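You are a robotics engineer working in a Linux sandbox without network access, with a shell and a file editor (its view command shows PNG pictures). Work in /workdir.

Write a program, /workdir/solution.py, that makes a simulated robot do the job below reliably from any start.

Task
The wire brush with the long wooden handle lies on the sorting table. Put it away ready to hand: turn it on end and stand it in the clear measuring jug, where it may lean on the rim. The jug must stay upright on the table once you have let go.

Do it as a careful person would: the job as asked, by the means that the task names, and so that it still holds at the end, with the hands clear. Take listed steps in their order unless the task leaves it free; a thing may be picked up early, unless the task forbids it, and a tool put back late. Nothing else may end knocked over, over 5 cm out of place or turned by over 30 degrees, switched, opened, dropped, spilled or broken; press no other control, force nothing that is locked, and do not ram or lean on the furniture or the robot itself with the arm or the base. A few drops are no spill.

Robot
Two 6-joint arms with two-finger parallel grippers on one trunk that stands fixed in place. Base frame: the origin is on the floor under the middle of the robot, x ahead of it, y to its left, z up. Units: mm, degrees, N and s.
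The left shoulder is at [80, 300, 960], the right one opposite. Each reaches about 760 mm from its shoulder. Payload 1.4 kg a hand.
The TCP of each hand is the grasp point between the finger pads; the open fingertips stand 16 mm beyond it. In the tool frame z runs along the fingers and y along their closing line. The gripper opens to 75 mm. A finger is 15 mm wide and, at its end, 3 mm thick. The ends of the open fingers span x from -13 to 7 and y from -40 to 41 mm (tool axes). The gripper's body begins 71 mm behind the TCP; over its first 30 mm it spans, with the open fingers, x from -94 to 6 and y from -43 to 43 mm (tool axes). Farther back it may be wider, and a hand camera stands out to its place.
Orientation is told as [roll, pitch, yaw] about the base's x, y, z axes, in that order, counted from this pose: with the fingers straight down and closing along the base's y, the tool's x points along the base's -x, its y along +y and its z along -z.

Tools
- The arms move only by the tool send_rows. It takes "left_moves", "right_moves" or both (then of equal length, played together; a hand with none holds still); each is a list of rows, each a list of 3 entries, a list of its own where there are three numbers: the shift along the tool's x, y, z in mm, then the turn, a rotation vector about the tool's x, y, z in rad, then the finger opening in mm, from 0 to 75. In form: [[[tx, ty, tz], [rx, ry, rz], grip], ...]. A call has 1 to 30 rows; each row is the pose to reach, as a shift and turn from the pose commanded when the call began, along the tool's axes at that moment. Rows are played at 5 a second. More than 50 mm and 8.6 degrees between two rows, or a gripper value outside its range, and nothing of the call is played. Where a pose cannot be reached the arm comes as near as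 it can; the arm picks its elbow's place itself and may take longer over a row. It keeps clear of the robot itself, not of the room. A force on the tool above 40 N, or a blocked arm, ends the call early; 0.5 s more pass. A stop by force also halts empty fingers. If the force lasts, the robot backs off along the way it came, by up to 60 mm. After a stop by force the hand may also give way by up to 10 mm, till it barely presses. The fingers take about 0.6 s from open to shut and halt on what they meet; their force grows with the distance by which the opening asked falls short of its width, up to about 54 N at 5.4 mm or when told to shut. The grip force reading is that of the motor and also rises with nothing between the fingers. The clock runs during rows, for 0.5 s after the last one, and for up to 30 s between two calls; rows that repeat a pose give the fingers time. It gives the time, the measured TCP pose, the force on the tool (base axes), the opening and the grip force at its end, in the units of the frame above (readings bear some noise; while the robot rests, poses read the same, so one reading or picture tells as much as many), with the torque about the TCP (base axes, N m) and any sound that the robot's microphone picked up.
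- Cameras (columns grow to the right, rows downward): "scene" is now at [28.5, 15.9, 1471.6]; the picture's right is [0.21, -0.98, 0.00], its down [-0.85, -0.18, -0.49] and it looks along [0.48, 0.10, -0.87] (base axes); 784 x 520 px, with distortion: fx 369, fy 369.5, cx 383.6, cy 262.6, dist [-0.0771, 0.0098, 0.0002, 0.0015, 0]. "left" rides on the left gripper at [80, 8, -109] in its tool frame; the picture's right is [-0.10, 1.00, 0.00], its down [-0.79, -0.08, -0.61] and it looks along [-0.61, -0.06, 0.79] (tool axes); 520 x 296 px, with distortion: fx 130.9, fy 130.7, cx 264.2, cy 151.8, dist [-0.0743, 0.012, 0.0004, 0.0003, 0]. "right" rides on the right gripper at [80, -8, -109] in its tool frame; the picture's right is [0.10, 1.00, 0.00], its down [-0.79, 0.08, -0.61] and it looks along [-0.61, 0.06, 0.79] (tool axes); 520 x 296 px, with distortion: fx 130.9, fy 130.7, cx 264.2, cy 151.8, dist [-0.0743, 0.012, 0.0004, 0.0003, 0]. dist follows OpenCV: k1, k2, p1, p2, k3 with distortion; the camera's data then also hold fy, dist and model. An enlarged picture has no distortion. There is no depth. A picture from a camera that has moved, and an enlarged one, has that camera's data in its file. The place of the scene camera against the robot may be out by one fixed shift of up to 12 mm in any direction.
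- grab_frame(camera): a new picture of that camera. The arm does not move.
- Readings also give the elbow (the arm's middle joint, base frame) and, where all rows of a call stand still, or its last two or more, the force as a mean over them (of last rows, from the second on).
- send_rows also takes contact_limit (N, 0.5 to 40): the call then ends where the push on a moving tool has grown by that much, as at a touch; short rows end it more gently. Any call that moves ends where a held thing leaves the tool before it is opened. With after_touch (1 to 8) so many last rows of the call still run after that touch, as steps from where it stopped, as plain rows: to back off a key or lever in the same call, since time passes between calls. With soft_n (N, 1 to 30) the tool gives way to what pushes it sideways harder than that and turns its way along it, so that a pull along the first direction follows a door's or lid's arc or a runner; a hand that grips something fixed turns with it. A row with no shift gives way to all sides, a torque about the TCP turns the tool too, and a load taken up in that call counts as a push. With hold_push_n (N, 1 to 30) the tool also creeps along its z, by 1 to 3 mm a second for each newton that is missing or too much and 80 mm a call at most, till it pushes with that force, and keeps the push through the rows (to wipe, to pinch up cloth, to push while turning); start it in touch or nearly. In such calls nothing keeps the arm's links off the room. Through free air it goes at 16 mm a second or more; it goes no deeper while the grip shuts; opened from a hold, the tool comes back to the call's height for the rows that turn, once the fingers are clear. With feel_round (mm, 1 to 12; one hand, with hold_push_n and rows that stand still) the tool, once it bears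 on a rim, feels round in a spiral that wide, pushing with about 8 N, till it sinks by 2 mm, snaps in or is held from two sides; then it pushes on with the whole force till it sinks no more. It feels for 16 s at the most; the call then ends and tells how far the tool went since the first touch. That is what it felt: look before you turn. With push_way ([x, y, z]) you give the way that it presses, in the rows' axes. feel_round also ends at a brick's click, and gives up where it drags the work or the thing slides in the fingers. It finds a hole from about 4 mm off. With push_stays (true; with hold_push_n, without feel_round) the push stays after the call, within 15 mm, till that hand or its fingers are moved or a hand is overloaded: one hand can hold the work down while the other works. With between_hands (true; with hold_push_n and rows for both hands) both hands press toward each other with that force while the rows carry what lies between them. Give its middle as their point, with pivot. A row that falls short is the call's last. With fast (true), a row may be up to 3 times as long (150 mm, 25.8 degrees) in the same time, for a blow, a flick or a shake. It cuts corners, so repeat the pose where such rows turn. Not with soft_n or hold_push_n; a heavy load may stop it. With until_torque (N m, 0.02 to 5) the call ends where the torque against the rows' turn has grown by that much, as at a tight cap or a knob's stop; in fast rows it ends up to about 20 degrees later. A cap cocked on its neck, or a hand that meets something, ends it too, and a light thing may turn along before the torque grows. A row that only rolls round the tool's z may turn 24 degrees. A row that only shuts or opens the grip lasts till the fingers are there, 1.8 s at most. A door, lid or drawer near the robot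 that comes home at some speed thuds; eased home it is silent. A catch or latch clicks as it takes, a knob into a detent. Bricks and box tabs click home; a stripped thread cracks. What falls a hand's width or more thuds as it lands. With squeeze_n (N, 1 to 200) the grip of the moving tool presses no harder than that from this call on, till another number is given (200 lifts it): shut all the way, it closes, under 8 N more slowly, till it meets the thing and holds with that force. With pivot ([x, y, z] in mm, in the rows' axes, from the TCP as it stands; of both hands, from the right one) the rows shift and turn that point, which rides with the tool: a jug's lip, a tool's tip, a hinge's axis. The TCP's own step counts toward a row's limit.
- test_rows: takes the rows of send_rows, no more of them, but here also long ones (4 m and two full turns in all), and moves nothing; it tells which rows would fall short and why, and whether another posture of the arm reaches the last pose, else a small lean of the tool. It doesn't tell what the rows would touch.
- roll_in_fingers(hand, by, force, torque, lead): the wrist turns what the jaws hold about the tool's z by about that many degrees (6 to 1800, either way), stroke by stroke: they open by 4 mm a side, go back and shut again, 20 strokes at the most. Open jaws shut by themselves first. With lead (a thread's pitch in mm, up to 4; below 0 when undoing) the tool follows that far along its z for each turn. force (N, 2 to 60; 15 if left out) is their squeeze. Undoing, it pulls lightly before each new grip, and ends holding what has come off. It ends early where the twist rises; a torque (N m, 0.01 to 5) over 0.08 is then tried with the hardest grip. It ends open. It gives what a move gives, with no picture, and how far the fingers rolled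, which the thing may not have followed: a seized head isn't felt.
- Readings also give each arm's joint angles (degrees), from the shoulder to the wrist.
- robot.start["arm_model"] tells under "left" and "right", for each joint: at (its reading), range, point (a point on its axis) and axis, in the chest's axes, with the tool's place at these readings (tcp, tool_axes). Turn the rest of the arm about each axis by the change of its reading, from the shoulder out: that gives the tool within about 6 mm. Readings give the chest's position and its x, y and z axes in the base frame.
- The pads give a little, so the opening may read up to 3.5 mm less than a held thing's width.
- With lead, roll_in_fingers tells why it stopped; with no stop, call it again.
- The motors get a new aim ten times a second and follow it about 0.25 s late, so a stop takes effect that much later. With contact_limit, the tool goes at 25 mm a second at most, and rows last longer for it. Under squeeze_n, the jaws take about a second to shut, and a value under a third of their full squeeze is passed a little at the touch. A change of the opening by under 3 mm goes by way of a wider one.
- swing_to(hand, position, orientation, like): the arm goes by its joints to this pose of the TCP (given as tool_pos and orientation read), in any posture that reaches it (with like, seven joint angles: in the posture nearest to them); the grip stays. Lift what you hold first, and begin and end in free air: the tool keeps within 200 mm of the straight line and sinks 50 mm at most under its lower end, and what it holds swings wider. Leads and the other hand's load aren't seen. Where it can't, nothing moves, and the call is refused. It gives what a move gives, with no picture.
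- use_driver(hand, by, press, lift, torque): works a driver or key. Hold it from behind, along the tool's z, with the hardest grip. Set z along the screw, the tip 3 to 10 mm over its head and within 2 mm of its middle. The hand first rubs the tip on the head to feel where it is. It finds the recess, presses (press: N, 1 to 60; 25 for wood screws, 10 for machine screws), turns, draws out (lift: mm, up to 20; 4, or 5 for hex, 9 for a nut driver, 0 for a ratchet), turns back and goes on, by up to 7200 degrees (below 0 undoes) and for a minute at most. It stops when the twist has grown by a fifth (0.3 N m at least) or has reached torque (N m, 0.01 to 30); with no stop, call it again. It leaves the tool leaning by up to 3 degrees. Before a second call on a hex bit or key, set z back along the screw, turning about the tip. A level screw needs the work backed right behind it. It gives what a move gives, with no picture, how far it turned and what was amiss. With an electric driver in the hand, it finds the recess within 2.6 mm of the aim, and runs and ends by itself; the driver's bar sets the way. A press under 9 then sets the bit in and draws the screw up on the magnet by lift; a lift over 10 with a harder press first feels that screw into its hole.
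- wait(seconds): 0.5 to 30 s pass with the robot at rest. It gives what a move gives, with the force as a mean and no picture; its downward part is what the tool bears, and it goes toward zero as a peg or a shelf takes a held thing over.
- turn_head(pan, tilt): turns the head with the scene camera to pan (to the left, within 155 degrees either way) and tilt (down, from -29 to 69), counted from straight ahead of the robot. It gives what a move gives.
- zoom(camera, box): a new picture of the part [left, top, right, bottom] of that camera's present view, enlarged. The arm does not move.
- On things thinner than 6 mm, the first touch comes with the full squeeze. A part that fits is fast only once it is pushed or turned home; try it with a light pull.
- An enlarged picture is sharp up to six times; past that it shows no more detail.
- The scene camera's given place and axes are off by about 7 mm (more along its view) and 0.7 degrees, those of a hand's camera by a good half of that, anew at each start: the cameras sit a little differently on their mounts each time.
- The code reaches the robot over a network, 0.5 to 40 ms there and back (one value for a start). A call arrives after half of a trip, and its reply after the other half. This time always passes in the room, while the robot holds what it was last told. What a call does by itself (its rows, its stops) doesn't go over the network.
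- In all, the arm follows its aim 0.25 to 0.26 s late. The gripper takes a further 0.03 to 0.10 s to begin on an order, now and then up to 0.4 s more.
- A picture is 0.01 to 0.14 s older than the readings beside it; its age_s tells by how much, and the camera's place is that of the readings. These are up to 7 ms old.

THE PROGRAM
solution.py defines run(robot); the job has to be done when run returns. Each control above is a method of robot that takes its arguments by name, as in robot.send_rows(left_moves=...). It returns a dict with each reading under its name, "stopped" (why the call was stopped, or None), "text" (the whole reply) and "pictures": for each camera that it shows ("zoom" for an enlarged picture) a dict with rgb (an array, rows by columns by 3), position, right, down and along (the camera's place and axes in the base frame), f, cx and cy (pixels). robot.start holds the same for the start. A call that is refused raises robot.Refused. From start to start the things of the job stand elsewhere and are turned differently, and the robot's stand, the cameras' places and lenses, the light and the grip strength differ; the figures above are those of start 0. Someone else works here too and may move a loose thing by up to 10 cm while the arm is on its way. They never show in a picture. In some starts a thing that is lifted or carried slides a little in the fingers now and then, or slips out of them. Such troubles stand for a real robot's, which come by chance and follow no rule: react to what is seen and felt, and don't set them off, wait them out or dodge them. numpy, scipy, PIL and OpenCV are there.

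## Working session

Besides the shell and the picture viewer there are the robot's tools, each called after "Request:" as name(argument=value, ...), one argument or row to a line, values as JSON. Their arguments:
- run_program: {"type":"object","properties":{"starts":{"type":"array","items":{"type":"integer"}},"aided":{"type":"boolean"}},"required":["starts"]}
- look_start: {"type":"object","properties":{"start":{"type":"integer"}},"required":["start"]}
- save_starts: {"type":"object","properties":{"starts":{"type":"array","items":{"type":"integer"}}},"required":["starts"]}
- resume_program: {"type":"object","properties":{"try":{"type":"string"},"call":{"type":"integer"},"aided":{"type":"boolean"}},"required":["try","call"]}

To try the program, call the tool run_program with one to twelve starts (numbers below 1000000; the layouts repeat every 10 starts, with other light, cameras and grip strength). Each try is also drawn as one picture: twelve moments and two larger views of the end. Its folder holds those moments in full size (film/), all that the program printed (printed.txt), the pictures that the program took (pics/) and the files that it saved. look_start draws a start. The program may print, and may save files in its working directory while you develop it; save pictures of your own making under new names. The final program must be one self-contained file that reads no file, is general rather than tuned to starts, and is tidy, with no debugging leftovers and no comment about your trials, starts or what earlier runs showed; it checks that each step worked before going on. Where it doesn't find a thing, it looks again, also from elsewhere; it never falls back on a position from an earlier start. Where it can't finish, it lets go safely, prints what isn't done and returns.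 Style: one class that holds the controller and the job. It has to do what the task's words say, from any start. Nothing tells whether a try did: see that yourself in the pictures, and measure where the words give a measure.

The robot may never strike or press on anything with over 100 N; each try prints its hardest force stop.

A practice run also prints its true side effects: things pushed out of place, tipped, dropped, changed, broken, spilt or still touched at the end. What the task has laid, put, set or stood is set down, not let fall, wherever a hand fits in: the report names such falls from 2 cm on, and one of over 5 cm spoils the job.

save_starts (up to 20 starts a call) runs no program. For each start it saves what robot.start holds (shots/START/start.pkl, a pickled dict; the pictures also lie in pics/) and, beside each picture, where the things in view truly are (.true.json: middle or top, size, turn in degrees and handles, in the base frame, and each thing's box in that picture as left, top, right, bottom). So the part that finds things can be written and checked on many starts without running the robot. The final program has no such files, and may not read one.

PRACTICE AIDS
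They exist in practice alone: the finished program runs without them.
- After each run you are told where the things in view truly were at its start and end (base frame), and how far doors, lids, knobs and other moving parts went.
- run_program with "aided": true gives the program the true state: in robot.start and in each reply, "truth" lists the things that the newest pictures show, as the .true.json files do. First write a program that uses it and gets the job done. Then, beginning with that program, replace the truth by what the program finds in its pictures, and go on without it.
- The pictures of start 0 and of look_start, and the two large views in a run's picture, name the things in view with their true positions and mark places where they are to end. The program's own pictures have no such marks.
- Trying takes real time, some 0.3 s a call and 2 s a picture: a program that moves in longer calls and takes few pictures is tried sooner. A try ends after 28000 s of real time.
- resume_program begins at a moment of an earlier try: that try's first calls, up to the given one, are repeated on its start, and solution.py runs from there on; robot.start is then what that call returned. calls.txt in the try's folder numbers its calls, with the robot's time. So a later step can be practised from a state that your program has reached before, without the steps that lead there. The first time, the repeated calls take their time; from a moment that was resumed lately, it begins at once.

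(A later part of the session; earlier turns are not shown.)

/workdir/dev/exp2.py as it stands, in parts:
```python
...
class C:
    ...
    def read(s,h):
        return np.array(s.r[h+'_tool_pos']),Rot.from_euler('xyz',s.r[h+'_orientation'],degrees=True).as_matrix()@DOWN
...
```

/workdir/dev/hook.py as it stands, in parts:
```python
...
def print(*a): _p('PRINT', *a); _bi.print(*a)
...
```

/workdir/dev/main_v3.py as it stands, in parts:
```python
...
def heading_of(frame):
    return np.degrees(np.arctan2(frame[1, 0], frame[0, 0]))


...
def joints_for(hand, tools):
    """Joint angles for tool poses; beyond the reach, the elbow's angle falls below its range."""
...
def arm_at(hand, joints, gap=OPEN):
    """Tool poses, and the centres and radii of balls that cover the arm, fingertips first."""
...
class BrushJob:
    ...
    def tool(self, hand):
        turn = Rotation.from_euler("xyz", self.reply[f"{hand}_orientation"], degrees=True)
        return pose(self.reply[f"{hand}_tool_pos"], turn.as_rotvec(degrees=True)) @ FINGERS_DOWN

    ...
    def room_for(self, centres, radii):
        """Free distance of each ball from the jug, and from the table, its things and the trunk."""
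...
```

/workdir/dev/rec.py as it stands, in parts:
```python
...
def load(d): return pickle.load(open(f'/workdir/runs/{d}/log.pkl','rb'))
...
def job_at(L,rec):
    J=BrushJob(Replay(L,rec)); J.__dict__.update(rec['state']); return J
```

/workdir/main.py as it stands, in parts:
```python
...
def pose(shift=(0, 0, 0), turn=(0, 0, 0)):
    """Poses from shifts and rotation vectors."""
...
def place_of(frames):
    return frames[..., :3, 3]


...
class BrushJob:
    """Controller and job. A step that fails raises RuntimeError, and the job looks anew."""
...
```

```bash
cd /workdir; cat dev/hook.py; cat dev/sl.sh; cat dev/rec.py; ls runs/017_start70; cut -c1-260 runs/017_start70/calls.txt | head -50
```

```text
# ---- development hook (not part of the final program)
import pickle as _pk, time as _time, traceback as _tb, builtins as _bi
np.set_printoptions(precision=1, suppress=True, linewidth=200)
_LOG = []; _TXT = []; _T = {}; _REC = []
def _p(*a): _TXT.append(' '.join(str(x) for x in a))
def print(*a): _p('PRINT', *a); _bi.print(*a)
def _tb_frame():
    b = _T.get('wire brush')
    if not b: return None
    return np.array(b['centre']), np.array(b['handles'][0]), b['yaw'], b['tilt'], b['foot_top_z']
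def _berr(F):
    t = _tb_frame()
    if F is None or t is None: return 'n/a' if F is not None else None
    c, h = to_base(F, np.array([[0, 0, -13.], [-76, 0, 0]]))
    return f'err c {c - t[0]} h {h - t[1]}'
def _jerr(F):
    j = _T.get('measuring jug')
    if F is None or not j: return 'n/a' if F is not None else None
    a = np.radians(j['yaw']); c = np.array(j['centre'][:2]) - 14 * np.array([np.cos(a), np.sin(a)])
    return f'err {F[:2, 3] - c} yaw {(heading_of(F) - j["yaw"] + 180) % 360 - 180:.0f}'
class _Rob:
    def __init__(s, r):
        s.r = r; s.start = r.start; s.Refused = r.Refused; s.n = 0; s.last = {}; s.note(r.start)
    def note(s, o):
        msg = ''
        for t in o.get('truth') or []:
            if t['name'] in ('wire brush', 'measuring jug'):
                _T[t['name']] = t; k = (t['centre'], t['yaw'], t['tilt'], t['foot_top_z'][0])
                if s.last.get(t['name']) != k: msg += f' {t["name"].split()[1].upper()} {np.array(k[0]).astype(int)} y{k[1]:.0f} t{k[2]} z{k[3]:.0f}'
                s.last[t['name']] = k
        return msg
    def __getattr__(s, name):
        def f(**kw):
            s.n += 1
            o = getattr(s.r, name)(**kw)
            msg = s.note(o)
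            _LOG.append((name, kw, {k: v for k, v in o.items() if k != 'truth'}, dict(_T)))
            if name in ('send_rows', 'swing_to', 'wait'):
                h = 'left' if 'left_moves' in kw else kw.get('hand', 'right')
                ex = {k: v for k, v in o.items() if not k.startswith(('left_', 'right_', 'chest', 'head')) and 'allow' not in k and k not in ('t', 'text', 'truth', 'pictures') and v}
                _p(f'  #{s.n} t{o["t"]} {h[0]} n{len(kw.get(h + "_moves", []))} {np.array(o[h + "_tool_pos"]).astype(int)} F{np.array(o[h + "_force"]).astype(int)} g{o[h + "_finger_gap"]}{msg}', ex or '')
            elif msg: _p(f'  #{s.n} {name}{msg}')
            return o
        return f
def _wrap(name, show, rec=False):
    old = getattr(BrushJob, name, None)
    if old is None: return
    def f(self, *a, **k):
        if show is None: _p(name); return old(self, *a, **k)
        st = {k: (dict(v) if isinstance(v, dict) else v) for k, v in self.__dict__.items() if k != 'robot'}
        n0 = len(_LOG); t0 = _time.process_time(); o = old(self, *a, **k)
        _p(f'{name} #{self.robot.n} ({_time.process_time() - t0:.1f}s)', show(self, o, a))
        if rec: _REC.append(dict(name=name, state=st, args=[{k: v for k, v in x.items() if k != 'layers'} if isinstance(x, dict) else x for x in a], calls=(n0, len(_LOG)), out=o, truth=dict(_T)))
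        return o
    setattr(BrushJob, name, f)
_LAST = {}
def _spy(name):
    old = globals()[name]
    def f(view, frames, *a, **k):
        o = old(view, frames, *a, **k)
        if len(frames) == 1: _LAST.setdefault(name, []).append(tuple(round(float(x[0]), 2) for x in o))
        return o
    globals()[name] = f
_spy('brush_match'); _spy('jug_match')
def _sc(n, k=3): return sorted(_LAST.pop(n, []), reverse=True)[:k]
_wrap('find_jug', lambda s, o, a: f'{_jerr(o)} {_sc("jug_match")}', True)
_wrap('track_jug', lambda s, o, a: f'{o} {s.jug[:2, 3]} {_jerr(s.jug)} {_sc("jug_match")}', True)
_wrap('find_lying_brush', lambda s, o, a: f'{o[0][:2, 3]} {heading_of(o[0]):.0f} {_berr(o[0])} {o[1]} {[x[0] for x in _sc("brush_match", 4)]}', True)
_wrap('find_standing_brush', lambda s, o, a: f'{_berr(o[0])} {o[1]:.2f}', True)
_wrap('brush_below', lambda s, o, a: f'{_berr(o)} {_sc("brush_match")}', True)
_wrap('brush_in_hand', lambda s, o, a: f'{_berr(o)} {_sc("brush_match")} nominal {_berr(s.tool(s.hand) @ s.held)}', True)
_wrap('brush_in_fingers', lambda s, o, a: f'{None if o is None else (inv(o) @ s.tool(s.hand))[:3, 3]} turn {None if o is None else turn_of(inv(s.tool(s.hand) @ s.held) @ o)} was {inv(s.held)[:3, 3]} {_berr(o)} {_LAST.pop("brush_match")[-1]}', True)
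_wrap('choose_grasp', lambda s, o, a: f'{o[0]} at {o[1][:3, 3]} z {o[1][:3, 2] * 10} x {o[1][:3, 0] * 10} serves {o[-1]} q {joints_for(o[0], a[0] @ o[1])} room {np.array(s.room(o[0], joints_for(o[0], a[0] @ o[1])))}', True)
for _n in ('pick', 'lay_down', 'stand_in_jug', 'survey'): _wrap(_n, None)
def run(robot):
    try:
        BrushJob(_Rob(robot)).run()
    except Exception:
        print(_tb.format_exc()[-900:])
    finally:
        open('log.txt', 'w').write('\n'.join(_TXT) + '\n')
        _pk.dump(dict(start={k: v for k, v in robot.start.items()}, calls=_LOG, rec=_REC), open('log.pkl', 'wb'))
_wrap('travel', lambda s, o, a: '', True)
# short log: drop the routine jug lines
grep -v "^track_jug.*True\|^find_jug\|^find_standing\|^survey\|^travel" /workdir/runs/$1/log.txt | sed 's/  */ /g; s/\[ /[/g; s/ ([0-9.]*s)//' | cut -c1-${2:-150}
import sys; sys.path.insert(0,'/workdir')
from main import *
import main, pickle
np.set_printoptions(precision=1,suppress=True,linewidth=190)
def load(d): return pickle.load(open(f'/workdir/runs/{d}/log.pkl','rb'))
def true_brush(T):
    b=T.get('wire brush')
    if not b: return None
    c=np.array(b['centre']); h=np.array(b['handles'][0])
    return c,h,b
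def draw(view,F,img,col):
    st=np.linspace(-125,125,26); hw=np.interp(st,[-115,-9,16],[12,10,15])
    P=np.vstack([vec(st,hw,0),vec(st,-hw,0)[::-1]])
    s=img.shape[1]/view['rgb'].shape[1]
    cv2.polylines(img,[np.int32(project(view,to_base(F,P))*s)],True,col,1)
class Replay:
    Refused=KeyError
    def __init__(s,L,rec): s.calls=L['calls'][rec['calls'][0]:rec['calls'][1]]; s.start=L['start']; s.i=0
    def __getattr__(s,n):
        def f(**k):
            c=s.calls[min(s.i,len(s.calls)-1)]; s.i+=1; return c[2]
        return f
def job_at(L,rec):
    J=BrushJob(Replay(L,rec)); J.__dict__.update(rec['state']); return J
calls.txt
film
film.png
log.pkl
log.txt
pics
printed.txt
solution.py
1 3.8 s send_rows
2 7.6 s send_rows
3 8.8 s turn_head
4 8.8 s grab_frame
5 9.2 s zoom
6 10.2 s zoom
7 17.8 s send_rows
8 17.8 s grab_frame
9 19.1 s send_rows
10 19.1 s zoom
11 21.8 s send_rows
12 21.8 s grab_frame
13 22.0 s zoom
14 23.8 s send_rows
15 24.9 s send_rows
16 26.7 s send_rows
17 28.6 s send_rows
18 28.6 s grab_frame
19 36.8 s send_rows
20 38.6 s send_rows
21 39.8 s send_rows
22 40.9 s send_rows
23 42.0 s send_rows
24 43.7 s send_rows
25 46.0 s send_rows
26 53.4 s send_rows
27 58.7 s send_rows
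28 63.0 s send_rows
29 65.2 s send_rows
30 67.4 s send_rows
31 69.5 s send_rows
32 71.7 s send_rows
33 73.9 s send_rows
34 76.0 s send_rows
35 78.1 s send_rows
36 80.5 s send_rows
37 82.7 s send_rows
38 84.8 s send_rows
39 87.3 s send_rows
40 89.5 s send_rows
```

```bash
cd /workdir; sh dev/sl.sh 017_start70 200 | head -45; echo; cat runs/017_start70/printed.txt | head -20
```

```text
 #1 t3.8 l n13 [290 479 1029] F[0 0 0] g72.0 
 #2 t7.6 r n13 [290 -478 1029] F[1 0 0] g72.0 
find_lying_brush #6 [704.3 -135.1] -4 err c [-6.7 3.9 0. ] h [-7.5 2.5 0. ] (33.0, 0.0) [0.87, 0.56, 0.55, 0.53]
choose_grasp #6 right at [-40. 0. -6.] z [6.3 1.1 -7.7] x [-7.5 -1.3 -6.4] serves False q [16.8 71.5 51.7 17.3 -7. 8.5] room [43.3 28.8]
pick
 #7 t17.8 r n25 [661 -133 899] F[-13 -4 -2] g72.0 
brush_below #8 err c [13.2 9.9 4.8] h [12.1 8.7 2.9] [(0.72, 0.77, 0.86)]
 #9 t19.1 r n3 [662 -133 898] F[-9 -3 -1] g72.0 
 #11 t21.8 r n9 [672 -129 799] F[-9 -4 0] g72.0 
brush_below #12 err c [5.7 6.2 2.1] h [4.4 4.6 -0.9] [(0.73, 0.74, 1.0)]
 #14 t23.8 r n6 [678 -129 751] F[0 0 0] g72.0 
 #15 t24.9 r n3 [678 -129 747] F[13 5 -1] g72.0 
 #16 t26.7 r n4 [678 -129 746] F[5 1 0] g17.9 BRUSH [712 -127 740] y6 t0 z719 
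 #17 t28.6 r n7 [667 -132 798] F[-3 0 -3] g17.9 BRUSH [699 -130 789] y6 t4 z760 
brush_in_fingers #18 [-35.7 4.1 -16.3] turn [0.4 -3.3 0. ] was [-40. -0. -6.] err c [4. -2.3 13.3] h [2.3 -2.7 8.5] (0.78, 0.89, 0.39)
lay_down
 #19 t36.8 r n30 [407 182 799] F[-5 -9 0] g17.8 BRUSH [439 195 788] y44 t6 z755 
 #20 t38.6 r n6 [414 188 756] F[-6 -8 2] g17.8 BRUSH [445 202 748] y44 t4 z720 
 #21 t39.8 r n3 [416 193 752] F[-2 -3 3] g17.8 BRUSH [448 207 745] y44 t2 z720 
 #22 t40.9 r n3 [420 198 748] F[-6 -8 4] g17.8 BRUSH [452 213 741] y44 t1 z720 
 #23 t42.0 r n3 [420 199 748] F[-2 -4 2] g17.8 
 #24 t43.7 r n4 [421 197 749] F[2 1 1] g72.2 BRUSH [452 213 740] y43 t2 z720 {'right hand out of reach, approached as far as the arm can': "row 1 (row 1: the arm can't take that pose from this posture
 #25 t46.0 r n9 [406 179 824] F[2 2 0] g72.3 
PRINT Setback: the controller broke the call off; the robot may have moved.
 #27 t53.4 r n4 [564 -160 1093] F[0 0 -4] g72.3 
PRINT Setback: the right arm fell short of its goal.
 #28 t58.7 r n19 [441 -555 1260] F[3 -2 5] g72.3 
 #29 t63.0 r n19 [90 -677 1051] F[0 -3 3] g72.3 
PRINT Setback: the right arm fell short of its goal.
 #30 t65.2 r n3 [90 -676 1050] F[0 -2 1] g72.3 
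PRINT Setback: the right arm fell short of its goal.
 #31 t67.4 r n3 [89 -678 1049] F[1 3 -3] g72.3 
PRINT Setback: the right arm fell short of its goal.
 #32 t69.5 r n3 [90 -677 1049] F[0 1 -1] g72.3 
PRINT Setback: the right arm fell short of its goal.
 #33 t71.7 r n3 [90 -679 1051] F[0 1 -2] g72.3 
PRINT Setback: the right arm fell short of its goal.
 #34 t73.9 r n3 [90 -678 1050] F[0 0 0] g72.3 
PRINT Setback: the right arm fell short of its goal.
 #35 t76.0 r n3 [89 -678 1050] F[0 4 -3] g72.3 
PRINT Setback: the right arm fell short of its goal.
 #36 t78.1 r n3 [90 -678 1051] F[0 -2 0] g72.3 
PRINT Setback: the right arm fell short of its goal.
 #37 t80.5 r n3 [90 -679 1050] F[1 5 -5] g72.3 
PRINT Setback: the right arm fell short of its goal.

Setback: the controller broke the call off; the robot may have moved.
Setback: the right arm fell short of its goal.
Setback: the right arm fell short of its goal.
Setback: the right arm fell short of its goal.
Setback: the right arm fell short of its goal.
Setback: the right arm fell short of its goal.
Setback: the right arm fell short of its goal.
Setback: the right arm fell short of its goal.
Setback: the right arm fell short of its goal.
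Setback: the right arm fell short of its goal.
Setback: the right arm fell short of its goal.
Setback: the right arm fell short of its goal.
Setback: the right arm fell short of its goal.
Setback: the right arm fell short of its goal.
Setback: the right arm fell short of its goal.
Not done: the brush was not seen standing in the jug.
```

```bash
cd /workdir; sh dev/sl.sh 017_start99 200 | head -70
```

```text
 #1 t3.8 l n13 [289 479 1030] F[2 0 1] g72.0 
 #2 t7.7 r n13 [289 -479 1029] F[2 -1 1] g72.0 
find_lying_brush #7 [659.1 -4.6] 151 err c [13.1 -3.6 0. ] h [14.7 -2.4 0. ] (33.0, 0.0) [0.84, 0.63, 0.61, 0.58]
choose_grasp #7 left at [40. 1.2 -5.9] z [-6.4 1.6 -7.5] x [7.7 1.3 -6.3] serves False q [-23.4 73.9 47.6 18.7 -12.7 -3.5] room [19.7 21.3]
pick
 #8 t18.4 l n28 [619 30 897] F[-9 3 0] g72.0 
brush_below #9 err c [22.5 -26.4 0.4] h [22.5 -28.1 -0.8] [(0.81, 0.85, 0.91)]
 #10 t19.7 l n3 [617 20 891] F[5 -1 0] g72.0 
 #12 t22.2 l n8 [632 10 809] F[-1 1 1] g72.0 BRUSH [586 -18 740] y148 t0 z720 
brush_below #13 err c [39.9 -43.4 -4.3] h [38.1 -46.1 -4.5] [(0.84, 0.87, 0.91)]
PRINT Setback: the brush is no longer where it was.
 #14 t24.0 l n5 [629 20 838] F[15 -6 -1] g72.0 
 #15 t28.6 l n16 [590 326 1015] F[9 0 3] g72.0 
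 #16 t32.1 l n15 [289 478 1030] F[5 2 4] g72.0 
find_lying_brush #22 [592.2 -18.2] 149 err c [6.2 -0.2 0. ] h [7.1 1.3 0. ] (33.0, 0.0) [0.8, 0.61, 0.55, 0.54]
choose_grasp #22 left at [-40. 2.5 -5.4] z [-7.7 2.7 -5.8] x [6.4 3.2 -6.9] serves False q [-25. 76. 51.8 0.7 -20.7 -15.6] room [2.2 15.1]
pick
 #23 t39.8 l n16 [603 299 1012] F[0 0 0] g49.9 
 #24 t43.5 l n15 [637 -19 891] F[-16 6 0] g49.9 
brush_below #25 err c [17.5 -24.4 0.5] h [16.7 -25.5 0.9] [(0.68, 0.88, 0.52)]
 #26 t44.9 l n3 [634 -31 893] F[-10 4 0] g49.9 
 #28 t47.6 l n9 [642 -37 796] F[-9 3 0] g49.9 
brush_below #29 err c [17.2 -22.2 1.1] h [16. -23.1 3.7] [(0.71, 0.8, 0.73)]
 #31 t49.6 l n6 [636 -62 765] F[4 0 2] g49.9 BRUSH [588 -25 740] y148 t0 z720 
 #32 t50.7 l n3 [638 -65 766] F[-4 3 7] g49.9 BRUSH [590 -27 740] y148 t0 z720 
 #33 t51.8 l n3 [638 -65 769] F[8 -1 3] g49.9 
PRINT Setback: the fingers do not get down beside the brush.
 #34 t53.9 l n8 [640 -34 803] F[3 -2 -2] g49.9 BRUSH [583 -22 740] y148 t0 z720 
 #35 t58.8 l n17 [599 283 1018] F[11 0 2] g49.9 
 #36 t62.5 l n16 [290 479 1030] F[0 0 0] g49.9 
find_lying_brush #42 [589.7 -22. ] 149 err c [6.7 -0. 0. ] h [7.6 0.4 0. ] (33.0, 0.0) [0.8, 0.76, 0.63, 0.57]
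choose_grasp #42 right at [100. 0. -6.] z [-3.4 0. -9.4] x [-9.4 0. 3.4] serves False q [46.6 75.2 43.5 56.9 -19.5 -102.8] room [3.6 24.5]
pick
 #43 t70.7 r n17 [528 -269 1131] F[-5 -1 -5] g49.9 
 #44 t74.6 r n17 [492 16 893] F[-8 -11 -1] g49.9 
brush_below #45 err c [0.8 20.2 0.5] h [1.1 19.1 -1.2] [(0.75, 0.81, 0.82)]
 #46 t75.9 r n3 [483 23 889] F[7 7 1] g49.9 
track_jug #47 False [513.9 -74.1] err [7.4 -0.3] yaw 0 [(0.33, 0.4, 0.07), (0.3, 0.2, 0.21), (0.24, 0.26, 0.35)]
 #48 t78.4 r n8 [495 37 805] F[3 5 0] g49.9 BRUSH [583 -19 740] y146 t0 z720 JUG [513 -94 793] y-14 t82 z686 
 #49 grab_frame JUG [513 -93 793] y-13 t82 z686
brush_below #49 err c [-1.1 13.4 -0.6] h [-2.3 11.9 -3.2] [(0.75, 0.85, 0.64)]
 #50 zoom BRUSH [584 -17 740] y146 t0 z720 JUG [519 -91 792] y-4 t83 z683
 #51 t80.4 r n6 [496 46 759] F[0 0 0] g49.9 BRUSH [602 9 735] y166 t90 z720 JUG [536 -85 786] y16 t86 z676 
 #52 t81.5 r n3 [494 44 754] F[-3 -4 3] g50.1 BRUSH [603 11 734] y168 t83 z717 JUG [551 -85 782] y17 t86 z680 
 #53 t82.6 r n3 [494 44 753] F[-4 -7 5] g50.2 
 #54 t84.3 r n4 [496 47 751] F[-3 -5 4] g36.4 BRUSH [587 -26 735] y143 t87 z719 JUG [539 -121 782] y24 t86 z680 
 #55 t86.4 r n8 [483 34 805] F[0 1 -3] g36.4 BRUSH [572 -38 782] y143 t90 z762 JUG [534 -123 782] y28 t86 z680 
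brush_in_fingers #56 None turn None was [100. 0. -6.] None (0.54, 0.54, 0.75)
lay_down
 #57 t92.9 r n21 [459 36 999] F[-8 -8 -7] g36.3 BRUSH [433 -37 912] y58 t71 z804 JUG [589 -88 768] y30 t86 z671 
 #58 t97.6 r n21 [369 148 805] F[-5 -5 -1] g36.3 BRUSH [320 224 774] y-61 t82 z743 
 #59 t99.3 r n6 [369 151 763] F[-9 -8 1] g36.1 BRUSH [322 228 737] y-61 t83 z712 
 #60 t100.4 r n3 [369 154 757] F[-5 -4 2] g36.1 BRUSH [321 231 734] y-61 t83 z712 
 #61 t101.5 r n3 [370 158 754] F[-5 -4 4] g36.1 BRUSH [321 235 734] y-61 t83 z715 
 #62 t102.7 r n3 [371 161 753] F[3 3 5] g36.1 BRUSH [322 237 735] y-60 t83 z717 
 #63 t103.8 r n3 [371 161 754] F[3 3 0] g36.1 BRUSH [322 237 735] y-61 t84 z717 
 #64 t106.2 r n4 [371 161 755] F[0 0 0] g72.1 BRUSH [322 237 734] y-60 t83 z717 
 #65 t108.3 r n8 [368 151 831] F[0 0 -1] g72.1 
 #66 t113.3 r n18 [495 -149 1039] F[3 0 0] g72.1 
 #67 t117.2 r n17 [290 -480 1030] F[1 1 -1] g72.1 
find_lying_brush #74 [318.4 229.7] -59 err c [7.5 -0.6 -0.4] h [4.9 -2.4 -1. ] (15.0, 84.0) [0.97, 0.74, 0.63, 0.62]
choose_grasp #74 left at [70. 12.9 1. ] z [6.4 0. -7.7] x [-7.7 0. -6.4] serves False q [-12.8 28.9 144. -23.2 -27.5 38.3] room [403.4 17.8]
pick
 #75 t126.2 l n20 [366 175 886] F[0 1 3] g72.0 
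brush_below #76 err c [8.1 -18.2 -3.6] h [7.6 -18.3 -2.9] [(0.79, 0.88, 0.45)]
 #77 t127.5 l n3 [363 166 883] F[-2 0 1] g72.0 
 #79 t130.0 l n8 [366 164 793] F[0 1 3] g72.0 
brush_below #80 err c [18.5 -36. -6. ] h [18.9 -35.6 -3.3] [(0.88, 0.9, 0.64)]
 #82 t131.9 l n4 [373 139 789] F[-1 2 1] g72.0 
brush_below #83 err c [16.5 -34.4 -7.5] h [17.1 -33.7 -5.4] [(0.85, 0.9, 0.57)]
```

```bash
cd /workdir; for s in 70 77 79 80 87 89 90 99; do echo -n "$s: "; grep -B1 "broke the call" runs/017_start$s/log.txt | grep -o "#[0-9]* t[0-9.]*\|^pick" | tr '\n' ' '; stat -c %y runs/017_start$s/log.txt; done; stat -c '%y %n' runs/016_start69/log.txt runs/015_start69/log.txt runs/014_start50/log.txt dev/main_v3.py; ls runs/017_start99/film runs/017_start99/pics | head -60
cd dev; cat > t99.py <<'E'
from rec import *
L=load('017_start99')
recs=[r for r in L['rec'] if r['name']=='choose_grasp']
r=recs[2]; J=job_at(L,r)
print(r['truth']['measuring jug'])
print(J.jug, heading_of(J.jug))
for i in range(42,50):
    n,kw,o,T=L['calls'][i]
    if n!='send_rows': continue
    J.reply=o; t=J.tool('right'); q=joints_for('right',t)
    _,c,rad=arm_at('right',q,50)
    fj,fr=J.room_for(c,rad)
    print(i+1,q,o['right_joint angles'],'\n',fj, '\n', c[fj.argmin()], T['measuring jug']['centre'],T['measuring jug']['tilt'], o.get('text')[-300:])
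E
python t99.py
```

```text
70: #25 t46.0 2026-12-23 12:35:31.144683684 +0000
77: pick 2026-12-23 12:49:10.135291721 +0000
79: pick 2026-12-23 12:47:51.129062851 +0000
80: #25 t46.1 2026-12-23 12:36:11.107923787 +0000
87: 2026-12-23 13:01:28.726409632 +0000
89: pick 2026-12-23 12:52:44.052114056 +0000
90: #25 t46.0 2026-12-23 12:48:45.519418714 +0000
99: pick 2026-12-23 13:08:46.830804649 +0000
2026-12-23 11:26:03.816418875 +0000 runs/016_start69/log.txt
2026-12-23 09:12:16.124231046 +0000 runs/015_start69/log.txt
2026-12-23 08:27:35.513137215 +0000 runs/014_start50/log.txt
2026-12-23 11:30:56.044195162 +0000 dev/main_v3.py
runs/017_start99/film:
00_0s.png
01_18s.png
02_32s.png
03_51s.png
04_71s.png
05_93s.png
06_113s.png
07_134s.png
08_158s.png
09_177s.png
10_206s.png
11_237s.png

runs/017_start99/pics:
000_left.json
000_left.png
000_right.json
000_right.png
000_scene.json
000_scene.png
005_scene.json
005_scene.png
006_zoom.json
006_zoom.png
007_zoom.json
007_zoom.png
008_zoom.json
008_zoom.png
011_left.json
011_left.png
013_zoom.json
013_zoom.png
015_left.json
015_left.png
021_scene.json
021_scene.png
022_zoom.json
022_zoom.png
023_zoom.json
023_zoom.png
024_zoom.json
024_zoom.png
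025_zoom.json
025_zoom.png
026_zoom.json
026_zoom.png
030_left.json
030_left.png
033_zoom.json
033_zoom.png
035_left.json
035_left.png
036_zoom.json
036_zoom.png
045_scene.json
045_scene.png
046_zoom.json
046_zoom.png
047_zoom.json
{'name': 'measuring jug', 'centre': [511.0, -87.0, 792.0], 'size': [173.0, 120.0, 145.0], 'yaw': -71.0, 'tilt': 0, 'foot_top_z': [720.0, 865.0], 'handles': [[538.0, -163.0, 800.0]]}
[[  0.3   0.9   0.  513.9]
 [ -0.9   0.3   0.  -74.1]
 [  0.    0.    1.  720. ]
 [  0.    0.    0.    1. ]] -70.77323876798351
43 [ 12.1  20.9  55.1  64.5 -11.4 -56.1] [12.1, 20.9, 0.0, 55.0, 64.5, 101.3, -56.0] 
 [254.6 291.8 264.2 302.  277.1 314.  297.7 332.7 297.2 332.8 313.1 338.1 313.3 340.2 345.6 367.7 374.8 370.1 409.  434.  431.8 426.5 422.5 419.8 414.3 406.  398.3 392.2 383.1] 
 [ 517.6 -256.7 1110.4] [511.0, -87.0, 792.0] 0 e: 0.1
right_joint angles: [12.1, 20.9, 0.0, 55.0, 64.5, 101.3, -56.0]
right_elbow: [172.2, -276.1, 1207.0]
right joints allow a turn about the tool's z of: [180.0, -60.0]
chest position: [-0.0, -0.1, 959.9]
chest axes: [[1.0, 0.0, 0.0], [0.0, 1.0, 0.0], [0.0, 0.0, 1.0]]
head pan, tilt: [-2.9, 52.9]
44 [  46.5   60.5   38.8   76.4  -19.1 -102.8] [46.5, 60.7, 0.0, 38.5, 76.6, 109.1, -102.8] 
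 [ 15.3  39.4  31.7  52.7  53.9  72.9  74.6  89.2  91.4 106.   91.4 101.7 105.1 114.6 124.4 154.  149.  142.9 179.  222.1 228.5 231.4 237.1 245.6 252.3 283.8 318.4 354.1 383.7] 
 [478.3  -5.2 884.9] [511.0, -87.0, 792.0] 0 e: 0.0
right_joint angles: [46.5, 60.7, 0.0, 38.5, 76.6, 109.1, -102.8]
right_elbow: [232.0, -118.0, 1088.9]
right joints allow a turn about the tool's z of: [10.0, -10.0]
chest position: [-0.0, -0.1, 959.9]
chest axes: [[1.0, 0.0, 0.0], [0.0, 1.0, 0.0], [0.0, 0.0, 1.0]]
head pan, tilt: [-2.9, 52.9]
46 [  47.7   61.4   38.2   77.1  -19.4 -101. ] [47.7, 61.4, 0.0, 38.3, 77.0, 109.4, -101.0] 
 [ 15.6  43.1  33.8  56.7  57.8  77.3  75.5  91.4  97.9 112.2  92.8 103.5 110.4 119.8 127.2 156.2 145.1 140.9 181.1 222.5 229.  231.5 236.8 244.8 251.1 283.1 318.1 354.  383.8] 
 [469.8   1.3 880.6] [511.0, -87.0, 792.0] 0 e: 0.1
right_joint angles: [47.7, 61.4, 0.0, 38.3, 77.0, 109.4, -101.0]
right_elbow: [229.0, -113.9, 1086.1]
right joints allow a turn about the tool's z of: [10.0, -10.0]
chest position: [-0.0, -0.1, 959.9]
chest axes: [[1.0, 0.0, 0.0], [0.0, 1.0, 0.0], [0.0, 0.0, 1.0]]
head pan, tilt: [-2.9, 52.9]
48 [  48.1   71.3   38.1   67.2  -20.5 -100.9] [48.1, 71.3, 0.0, 38.2, 67.1, 110.5, -100.9] 
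 [ 14.9  54.2  20.6  58.4  36.8  70.6  30.6  66.2  80.3 105.7  41.5  66.3  81.1  99.6  79.5  99.6  68.4  67.3 132.5 152.6 164.4 174.  186.  200.9 213.8 257.2 302.5 347.1 383.9] 
 [481.9  15.3 797.6] [513.0, -94.0, 793.0] 82 ce: 0.0
right_joint angles: [48.1, 71.3, 0.0, 38.2, 67.1, 110.5, -100.9]
right_elbow: [240.0, -98.8, 1044.8]
right joints allow a turn about the tool's z of: [10.0, -10.0]
chest position: [-0.0, -0.1, 959.9]
chest axes: [[1.0, 0.0, 0.0], [0.0, 1.0, 0.0], [0.0, 0.0, 1.0]]
head pan, tilt: [-2.9, 52.9]
```

View /workdir/runs/017_start99/film.png

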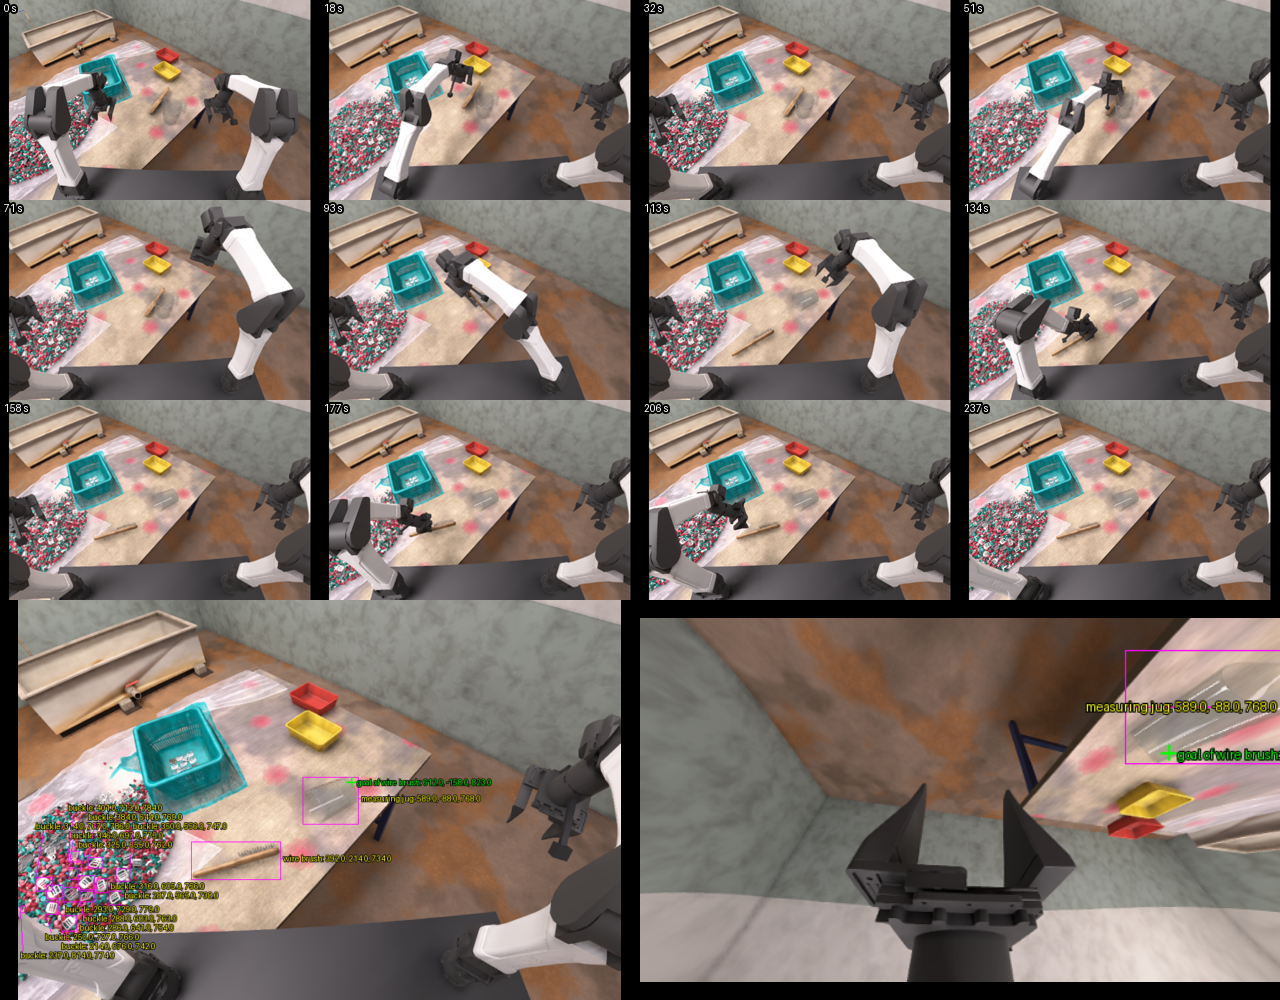

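```bash
cd /workdir; cd dev; cat > refused.py <<'E'
from rec import *
import sys
class Stop(Exception): pass
class R:
    Refused=KeyError
    def __init__(s,L,n): s.c=L['calls']; s.start=L['start']; s.i=0; s.n=n
    def __getattr__(s,name):
        def f(**k):
            if s.i==s.n: s.kw=k; raise Stop
            c=s.c[s.i]; s.i+=1
            assert c[0]==name,(s.i,c[0],name)
            return c[2]
        return f
for run in sys.argv[1:]:
    L=load(run)
    txt=open(f'/workdir/runs/{run}/log.txt').read().split('PRINT Setback: the controller broke')[0]
    import re
    n=int(re.findall(r'#(\d+)',txt)[-1])
    r=R(L,n); J=BrushJob(r)
    try: J.run()
    except Stop: pass
    (key,rows),=r.kw.items(); hand=key.split('_')[0]
    print(run,n,hand,len(rows))
    for sh,tu,g in rows:
        t=J.sent[hand]@pose(sh,np.degrees(tu)); print(place_of(t),joints_for(hand,t),'|',np.array(sh),np.round(norm(tu),2),repr(g))
    o=L['calls'][n][2]; print('next:',o[hand+'_tool_pos'],o[hand+'_joint angles'],L['calls'][n][1])
    print(L['calls'][n-2][2]['text'][-700:])
E
time python refused.py 017_start70 017_start77
```

```text
017_start70 25 right 20
[417.1 187.1 845. ] [55.  58.  54.4 30.4 -6.5  8.1] | [-6.  -6.2 -3.6] 0.01 72.0
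[428.4 182.2 858.1] [53.8 56.8 54.2 30.4 -6.3  7.7] | [-17.6 -17.7 -11.2] 0.04 72.0
[443.6 174.9 877.7] [52.2 55.  54.  30.4 -6.1  7.4] | [-33.8 -33.8 -23.4] 0.08 72.0
[458.4 166.2 897.2] [50.6 53.2 53.8 30.5 -6.   7.1] | [-48.9 -50.5 -36.2] 0.12 72.0
[472.6 156.2 916.4] [49.  51.5 53.6 30.6 -5.8  6.8] | [-62.8 -67.8 -49.6] 0.16 72.0
[486.2 144.8 935.2] [47.3 49.7 53.5 30.7 -5.7  6.5] | [-75.4 -85.6 -63.5] 0.19 72.0
[499.2 132.2 953.7] [45.6 47.9 53.5 30.9 -5.5  6.2] | [ -86.7 -103.8  -78. ] 0.23 72.0
[511.5 118.2 971.8] [43.8 46.1 53.5 31.1 -5.3  5.8] | [ -96.6 -122.5  -93. ] 0.27 72.0
[522.5 102.6 987.4] [42.1 44.3 53.8 31.3 -5.2  5.5] | [-103.4 -141.5 -107.3] 0.3 72.0
[ 532.7   85.7 1002.4] [40.2 42.5 54.2 31.6 -5.   5.2] | [-108.7 -160.8 -122. ] 0.33 72.0
[ 542.6   68.  1018.4] [38.3 40.7 54.3 31.9 -4.9  4.9] | [-113.9 -180.4 -137.9] 0.37 72.0
[ 551.6   49.1 1033.5] [36.3 39.  54.6 32.3 -4.7  4.6] | [-117.3 -200.2 -154. ] 0.4 72.0
[ 559.6   29.  1047.5] [34.3 37.2 55.  32.8 -4.5  4.3] | [-118.9 -220.3 -170.2] 0.43 72.0
[ 566.5    7.6 1060.2] [32.2 35.4 55.5 33.3 -4.4  3.9] | [-118.4 -240.4 -186.4] 0.46 72.0
[ 572.3  -14.9 1071.4] [30.  33.6 56.1 34.  -4.2  3.6] | [-115.7 -260.4 -202.3] 0.49 72.0
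[ 576.8  -38.5 1080.9] [27.7 31.9 56.8 34.7 -4.   3.3] | [-110.6 -280.4 -217.9] 0.52 72.0
[ 579.9  -62.9 1088.4] [25.4 30.1 57.7 35.5 -3.8  3. ] | [-103.  -300.  -232.8] 0.54 72.0
[ 581.6  -88.1 1093.7] [23.  28.5 58.8 36.5 -3.6  2.7] | [ -92.9 -319.1 -246.9] 0.57 72.0
[ 581.7 -113.7 1096.6] [20.5 26.9 60.  37.5 -3.4  2.4] | [ -80.2 -337.3 -260. ] 0.59 72.0
[ 580.2 -139.5 1097. ] [18.  25.4 61.4 38.7 -3.3  2.1] | [ -65.1 -354.5 -271.9] 0.61 72.0
next: [564.4, -160.3, 1093.4] [15.2, 18.2, 0.0, 73.5, 32.4, 89.9, 2.8] {'right_moves': [[[-2.4858742516776147, -0.006828899801462285, -3.367569790829691], [-3.497396970600715e-07, -8.895933483648771e-08, 2.4391794483409593e-07], 72.0], [[-7.456498295117171, -0.020711110412662492, -10.10304481880678], [-1.0492125452277652e-06, -2.6681134096467284e-07, 7.317300410239939e-07], 72.0], [[-12.42577431876839, -0.03483538087476745, -16.838671957350982], [-1.7486731179992552e-06, -4.4455993113502824e-07, 1.2195093373121215e-06], 72.0], [[-14.909750414801692, -0.042023334081505936, -20.206640473298194], [-2.0983987767915247e-06, -5.334005594434689e-07, 1.4633861436407375e-06], 72.0]]}
303.0, 1224.0]
right_tool_pos: [421.8, 197.6, 749.7]
right_orientation: [-0.1, -40.3, 44.7]
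right_force: [2.3, 1.8, 1.1]
right_mean force: [1.77, 1.91, 1.16]
right_ft_torque: [0.14, 0.08, 0.01]
right_finger_gap: 72.2
right_gripper_force: 0.1
right_joint angles: [55.3, 67.4, 0.0, 59.7, 13.2, 96.9, 8.1]
right_elbow: [210.0, -83.1, 1062.1]
right hand out of reach, approached as far as the arm can: row 1 (row 1: the arm can't take that pose from this posture; short by 0.0 mm and 4.0 degrees)
right joints allow a turn about the tool's z of: [110.0, -130.0]
chest position: [-0.1, -0.0, 960.0]
chest axes: [[1.0, 0.0, 0.0001], [0.0, 1.0, 0.0001], [-0.0001, -0.0001, 1.0]]
head pan, tilt: [-3.1, 53.1]
017_start77 35 left 18
[ 294.3  477.5 1029.6] [36.8 -2.5 95.5 67.8  0.4  0.9] | [-1.5 -5.9  4.6] 0.05 72.0
[ 305.8  472.  1024.3] [34.1  0.3 93.7 68.5  0.8  2.7] | [ -5.  -17.3  11.5] 0.13 72.0
[ 322.3  463.2 1019.8] [30.4  3.7 91.  69.6  1.4  5.3] | [-10.4 -34.4  18.3] 0.24 72.0
[ 339.   453.4 1014.8] [26.7  7.3 88.2 70.6  1.9  7.9] | [-15.2 -52.5  25.4] 0.35 72.0
[ 355.6  442.1 1009.1] [23.1 10.8 85.4 71.7  2.4 10.5] | [-18.9 -71.7  32.7] 0.47 72.0
[ 371.8  429.5 1002.8] [19.4 14.3 82.5 72.7  2.9 13.1] | [-21.3 -91.7  40.3] 0.58 72.0
[387.6 415.3 995.8] [15.8 17.9 79.6 73.6  3.3 15.8] | [ -22.2 -112.6   48.1] 0.69 72.0
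[402.6 399.7 988.1] [12.3 21.4 76.8 74.6  3.7 18.4] | [ -21.4 -134.2   56. ] 0.8 72.0
[416.6 382.6 979.7] [ 8.7 24.9 73.9 75.6  4.1 21. ] | [ -18.8 -156.3   64. ] 0.91 72.0
[429.5 364.1 970.6] [ 5.1 28.5 71.  76.6  4.6 23.7] | [ -14.4 -178.8   71.9] 1.03 72.0
[441.  344.4 960.8] [ 1.6 32.  68.1 77.5  4.9 26.3] | [  -8.  -201.5   79.9] 1.14 72.0
[451.  323.4 950.4] [-1.9 35.5 65.2 78.5  5.3 28.9] | [   0.5 -224.1   87.8] 1.25 72.0
[459.3 301.7 939.6] [-5.4 38.9 62.3 79.5  5.7 31.6] | [  10.9 -246.3   95.5] 1.36 72.0
[465.6 279.5 928.4] [-8.8 42.3 59.5 80.4  6.  34.1] | [  23.  -267.7  102.9] 1.47 72.0
[470.  256.9 916.9] [-12.2  45.6  56.8  81.4   6.3  36.6] | [  36.9 -288.1  109.9] 1.58 72.0
[472.4 234.2 905.2] [-15.5  48.8  54.2  82.3   6.6  39.2] | [  52.5 -307.4  116.5] 1.68 72.0
[472.6 219.  897.5] [-17.7  50.9  52.5  83.    6.8  40.8] | [  63.8 -319.5  120.5] 1.75 72.0
[472.2 211.3 893.7] [-18.8  51.9  51.7  83.4   6.9  41.7] | [  69.9 -325.2  122.3] 1.79 72.0Traceback (most recent call last):
  File "/workdir/dev/refused.py", line 26, in <module>
    o=L['calls'][n][2]; print('next:',o[hand+'_tool_pos'],o[hand+'_joint angles'],L['calls'][n][1])
                                      ~^^^^^^^^^^^^^^^^^^
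KeyError: 'left_tool_pos'

real	0m23.388s
user	0m22.423s
sys	0m1.200s
```

```bash
cd /workdir; stat -c '%y %n' runs/017_start77/pics/*.png | cut -c12-19,36- | sed 's#runs/017_start77/pics/##' | tr '\n' ';'; echo; stat -c '%y %n' runs/01[34]_*/log.txt runs/01[347]_*/solution.py | cut -c12-19,36- | sort | tr '\n' ';'; echo; for s in 77 79 89 99; do echo "== $s"; sh dev/sl.sh 017_start$s 170| grep -B12 -A3 "broke the call" | cut -c1-130; done | head -90
```

```text
00:00:00 000_left.png;00:00:00 000_right.png;00:00:00 000_scene.png;00:00:00 005_scene.png;00:00:00 006_zoom.png;00:00:00 007_zoom.png;00:00:00 010_left.png;00:00:00 012_zoom.png;00:00:00 014_left.png;00:00:00 015_zoom.png;00:00:00 018_left.png;00:00:00 019_zoom.png;00:00:00 026_left.png;00:00:00 040_scene.png;00:00:00 041_zoom.png;00:00:00 042_zoom.png;00:00:00 043_zoom.png;00:00:00 046_scene.png;00:00:00 047_zoom.png;00:00:00 048_zoom.png;00:00:00 049_zoom.png;
07:02:55 runs/013_start135/solution.py;07:02:55 runs/013_start178/solution.py;07:02:57 runs/013_start173/solution.py;07:02:58 runs/013_start102/solution.py;07:03:19 runs/013_start109/solution.py;07:03:20 runs/013_start165/solution.py;07:03:20 runs/013_start166/solution.py;07:03:24 runs/013_start40/solution.py;07:05:01 runs/013_start135/log.txt;07:05:09 runs/013_start178/log.txt;07:05:48 runs/013_start165/log.txt;07:06:16 runs/013_start173/log.txt;07:06:48 runs/013_start102/log.txt;07:07:44 runs/013_start166/log.txt;07:07:47 runs/013_start40/log.txt;07:43:23 runs/013_start109/log.txt;07:47:49 runs/014_start159/solution.py;07:47:49 runs/014_start57/solution.py;07:47:50 runs/014_start51/solution.py;07:47:50 runs/014_start52/solution.py;07:48:11 runs/014_start148/solution.py;07:48:12 runs/014_start53/solution.py;07:48:12 runs/014_start55/solution.py;07:48:14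 runs/014_start50/solution.py;07:48:37 runs/014_start156/solution.py;07:48:38 runs/014_start103/solution.py;07:48:38 runs/014_start127/solution.py;07:48:38 runs/014_start54/solution.py;07:50:14 runs/014_start51/log.txt;07:50:25 runs/014_start52/log.txt;07:50:58 runs/014_start148/log.txt;07:51:13 runs/014_start55/log.txt;07:51:25 runs/014_start103/log.txt;07:52:50 runs/014_start53/log.txt;07:53:03 runs/014_start156/log.txt;07:53:08 runs/014_start127/log.txt;08:12:41 runs/014_start54/log.txt;08:24:19 runs/014_start57/log.txt;08:27:35 runs/014_start50/log.txt;08:29:03 runs/014_start159/log.txt;11:32:37 runs/017_start79/solution.py;11:32:38 runs/017_start77/solution.py;11:32:38 runs/017_start87/solution.py;11:32:38 runs/017_start90/solution.py;11:33:27 runs/017_start80/solution.py;11:33:31 runs/017_start70/solution.py;11:33:31 runs/017_start99/solution.py;11:33:33 runs/017_start89/solution.py;
== 77
 #23 t37.9 l n17 [387 335 806] F[4 1 -3] g29.2 BRUSH [422 277 803] y119 t10 z774 
 #24 t39.6 l n6 [379 329 754] F[1 0 0] g29.2 BRUSH [412 272 751] y119 t12 z717 
 #25 t40.8 l n3 [378 328 745] F[-1 0 0] g29.2 BRUSH [411 271 742] y119 t12 z708 
 #26 t41.9 l n3 [381 324 742] F[-1 -1 5] g29.2 BRUSH [414 267 742] y119 t11 z712 
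 #27 t43.0 l n3 [384 320 738] F[-3 0 9] g29.2 BRUSH [418 262 742] y120 t11 z719 
 #28 t44.2 l n3 [384 319 739] F[1 1 2] g29.2 
 #29 t45.9 l n4 [373 315 742] F[-1 1 5] g71.3 BRUSH [417 261 740] y120 t0 z720 
 #30 t48.3 l n9 [395 334 833] F[0 0 -1] g71.8 
 #31 t53.5 l n18 [289 478 1029] F[0 1 -1] g71.8 
find_lying_brush #35 [434.3 273.9] 119 err c [17.3 12.9 0. ] h [17.7 12.7 0. ] (33.0, 0.0) [0.83, 0.54, 0.51, 0.5]
choose_grasp #35 left at [-70. 0. -6.] z [1.7 0. -9.8] x [9.8 -0. 1.7] serves True q [-18.7 61.3 68.3 57.8 6.7 41.5] room [100.2 2
pick
PRINT Setback: the controller broke the call off; the robot may have moved.
find_lying_brush #40 [434. 273.4] 119 err c [17. 12.4 0. ] h [17.5 12.2 0. ] (33.0, 0.0) [0.84, 0.53, 0.51, 0.49]
choose_grasp #40 left at [-55. 0. -6.] z [1.7 0. -9.8] x [9.8 -0. 1.7] serves True q [-17.5 58.7 73.6 55. 6.8 42.6] room [112. 24.
pick
== 79
 #60 t98.9 l n19 [379 293 815] F[3 1 -2] g29.6 BRUSH [423 244 799] y134 t12 z769 
 #61 t100.8 l n6 [367 279 763] F[2 1 0] g29.6 BRUSH [411 232 747] y135 t15 z715 
 #62 t101.9 l n3 [369 278 757] F[-1 1 3] g29.6 BRUSH [414 231 742] y135 t14 z711 
 #63 t103.0 l n3 [375 276 754] F[-5 -2 6] g29.6 BRUSH [419 227 742] y134 t13 z716 
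 #64 t104.1 l n3 [380 274 752] F[-2 0 11] g29.6 BRUSH [424 225 742] y134 t14 z719 
 #65 t105.2 l n3 [379 274 753] F[1 1 0] g29.6 BRUSH [423 225 742] y134 t13 z719 
 #66 t106.8 l n4 [371 276 748] F[1 1 -1] g71.8 BRUSH [422 225 740] y134 t0 z720 
 #67 t109.1 l n9 [387 295 842] F[0 -1 -4] g71.8 
 #68 t113.9 l n17 [290 479 1028] F[-2 -3 -3] g71.8 
find_lying_brush #72 [433.3 221.5] 135 err c [11.3 -3.5 0. ] h [11.9 -2.3 0. ] (33.0, 0.0) [0.91, 0.61, 0.56, 0.55]
choose_grasp #72 left at [-55. 0. -6.] z [1.7 0. -9.8] x [9.8 -0. 1.7] serves True q [-20. 68.4 54. 66.6 4.2 24.8] room [77.1 24.6
pick
PRINT Setback: the controller broke the call off; the robot may have moved.
find_lying_brush #77 [433.4 221.4] 135 err c [11.4 -3.6 0. ] h [12. -2.5 0. ] (33.0, 0.0) [0.9, 0.6, 0.58, 0.54]
choose_grasp #77 left at [-55. 0. -6.] z [1.7 0. -9.8] x [9.8 -0. 1.7] serves True q [-20. 68.5 53.9 66.7 4.2 24.8] room [77.1 24.
pick
== 89
 #18 t33.6 l n18 [362 267 811] F[-5 0 0] g29.2 BRUSH [363 214 805] y89 t8 z774 
 #19 t35.4 l n6 [349 266 757] F[0 0 0] g29.2 BRUSH [350 213 752] y88 t8 z720 
 #20 t36.5 l n3 [349 266 747] F[0 1 1] g29.2 BRUSH [349 213 741] y88 t8 z710 
 #21 t37.6 l n3 [348 263 745] F[-1 0 5] g29.2 BRUSH [349 208 741] y89 t7 z713 
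 #22 t38.7 l n3 [349 259 742] F[-4 0 10] g29.2 BRUSH [350 205 741] y89 t7 z720 
 #23 t39.8 l n3 [348 259 743] F[1 1 4] g29.2 
 #24 t41.8 l n4 [344 259 745] F[1 1 0] g72.2 BRUSH [349 205 740] y89 t0 z720 
 #25 t44.1 l n9 [368 261 833] F[0 0 -2] g72.2 
 #26 t50.0 l n22 [290 479 1029] F[3 2 4] g72.2 
find_lying_brush #30 [359.2 208.8] 89 err c [10.2 3.8 0. ] h [10.2 3.8 0. ] (33.0, 0.0) [0.81, 0.62, 0.58, 0.56]
choose_grasp #30 left at [-70. 0. -6.] z [3.4 0. -9.4] x [9.4 -0. 3.4] serves True q [-41.1 50.4 95.2 47.7 15.1 47.8] room [49.2 2
pick
PRINT Setback: the controller broke the call off; the robot may have moved.
find_lying_brush #35 [359. 209.2] 89 err c [10. 4.2 0. ] h [10.1 4.2 0. ] (33.0, 0.0) [0.81, 0.61, 0.57, 0.56]
choose_grasp #35 left at [-55. 0. -6.] z [3.4 0. -9.4] x [9.4 -0. 3.4] serves True q [-39.4 48.7 98.6 45.5 15.5 49.5] room [56. 24
pick
== 99
 #117 t179.3 l n3 [370 232 802] F[-1 1 -1] g13.5 BRUSH [385 217 798] y-76 t83 z777 
 #118 t181.0 l n6 [372 232 749] F[1 0 0] g13.5 BRUSH [387 216 745] y-76 t83 z725 
 #119 t182.1 l n3 [374 231 741] F[-1 0 1] g13.5 BRUSH [389 215 737] y-76 t83 z717 
 #120 t183.2 l n3 [376 230 738] F[0 0 7] g13.5 BRUSH [391 214 735] y-77 t84 z717 
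 #121 t184.3 l n3 [376 230 737] F[-6 4 18] g13.5 BRUSH [391 214 735] y-76 t84 z715 
 #122 t185.4 l n3 [376 229 738] F[0 4 5] g13.5 
 #123 t187.6 l n4 [352 223 743] F[-4 2 9] g71.2 BRUSH [392 214 734] y-76 t83 z717 
 #124 t189.9 l n9 [376 231 834] F[0 0 -2] g71.8 
 #125 t195.7 l n21 [290 478 1029] F[0 0 2] g71.8 
find_lying_brush #132 [387.1 209.6] -74 err c [7.5 -0.8 -0.4] h [6.1 -1.3 -1. ] (15.0, 84.0) [0.99, 0.77, 0.63, 0.63]
choose_grasp #132 left at [-40. 0. 1.] z [6.4 0. -7.7] x [-7.7 0. -6.4] serves False q [3.6 31.9 132.5 5.4 -38.9 73.9] room [423.7
pick
PRINT Setback: the controller broke the call off; the robot may have moved.
find_lying_brush #140 [387.1 210. ] -74 err c [7.6 -0.5 -0.4] h [6.1 -1. -1. ] (15.0, 84.0) [0.99, 0.77, 0.64, 0.62]
choose_grasp #140 left at [40. 12.9 1. ] z [6.4 0. -7.7] x [-7.7 0. -6.4] serves False q [-9.4 35.8 125.5 -1.1 -35.5 58.1] room [3
pick
 #141 t212.5 l n21 [265 190 905] F[3 1 0] g71.8 {'left hand out of reach, approached as far as the arm can': 'row 8 (row 8: joint 
PRINT Setback: the left arm fell short of its goal.
PRINT Setback: the controller broke the call off; the robot may have moved.
 #143 t221.5 l n21 [244 604 1095] F[-1 -4 -5] g71.8 {'left hand out of reach, approached as far as the arm can': 'row 8 (row 8: jo
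PRINT Setback: the left arm fell short of its goal.
 #144 t223.6 l n3 [245 605 1100] F[0 0 0] g71.8 
```

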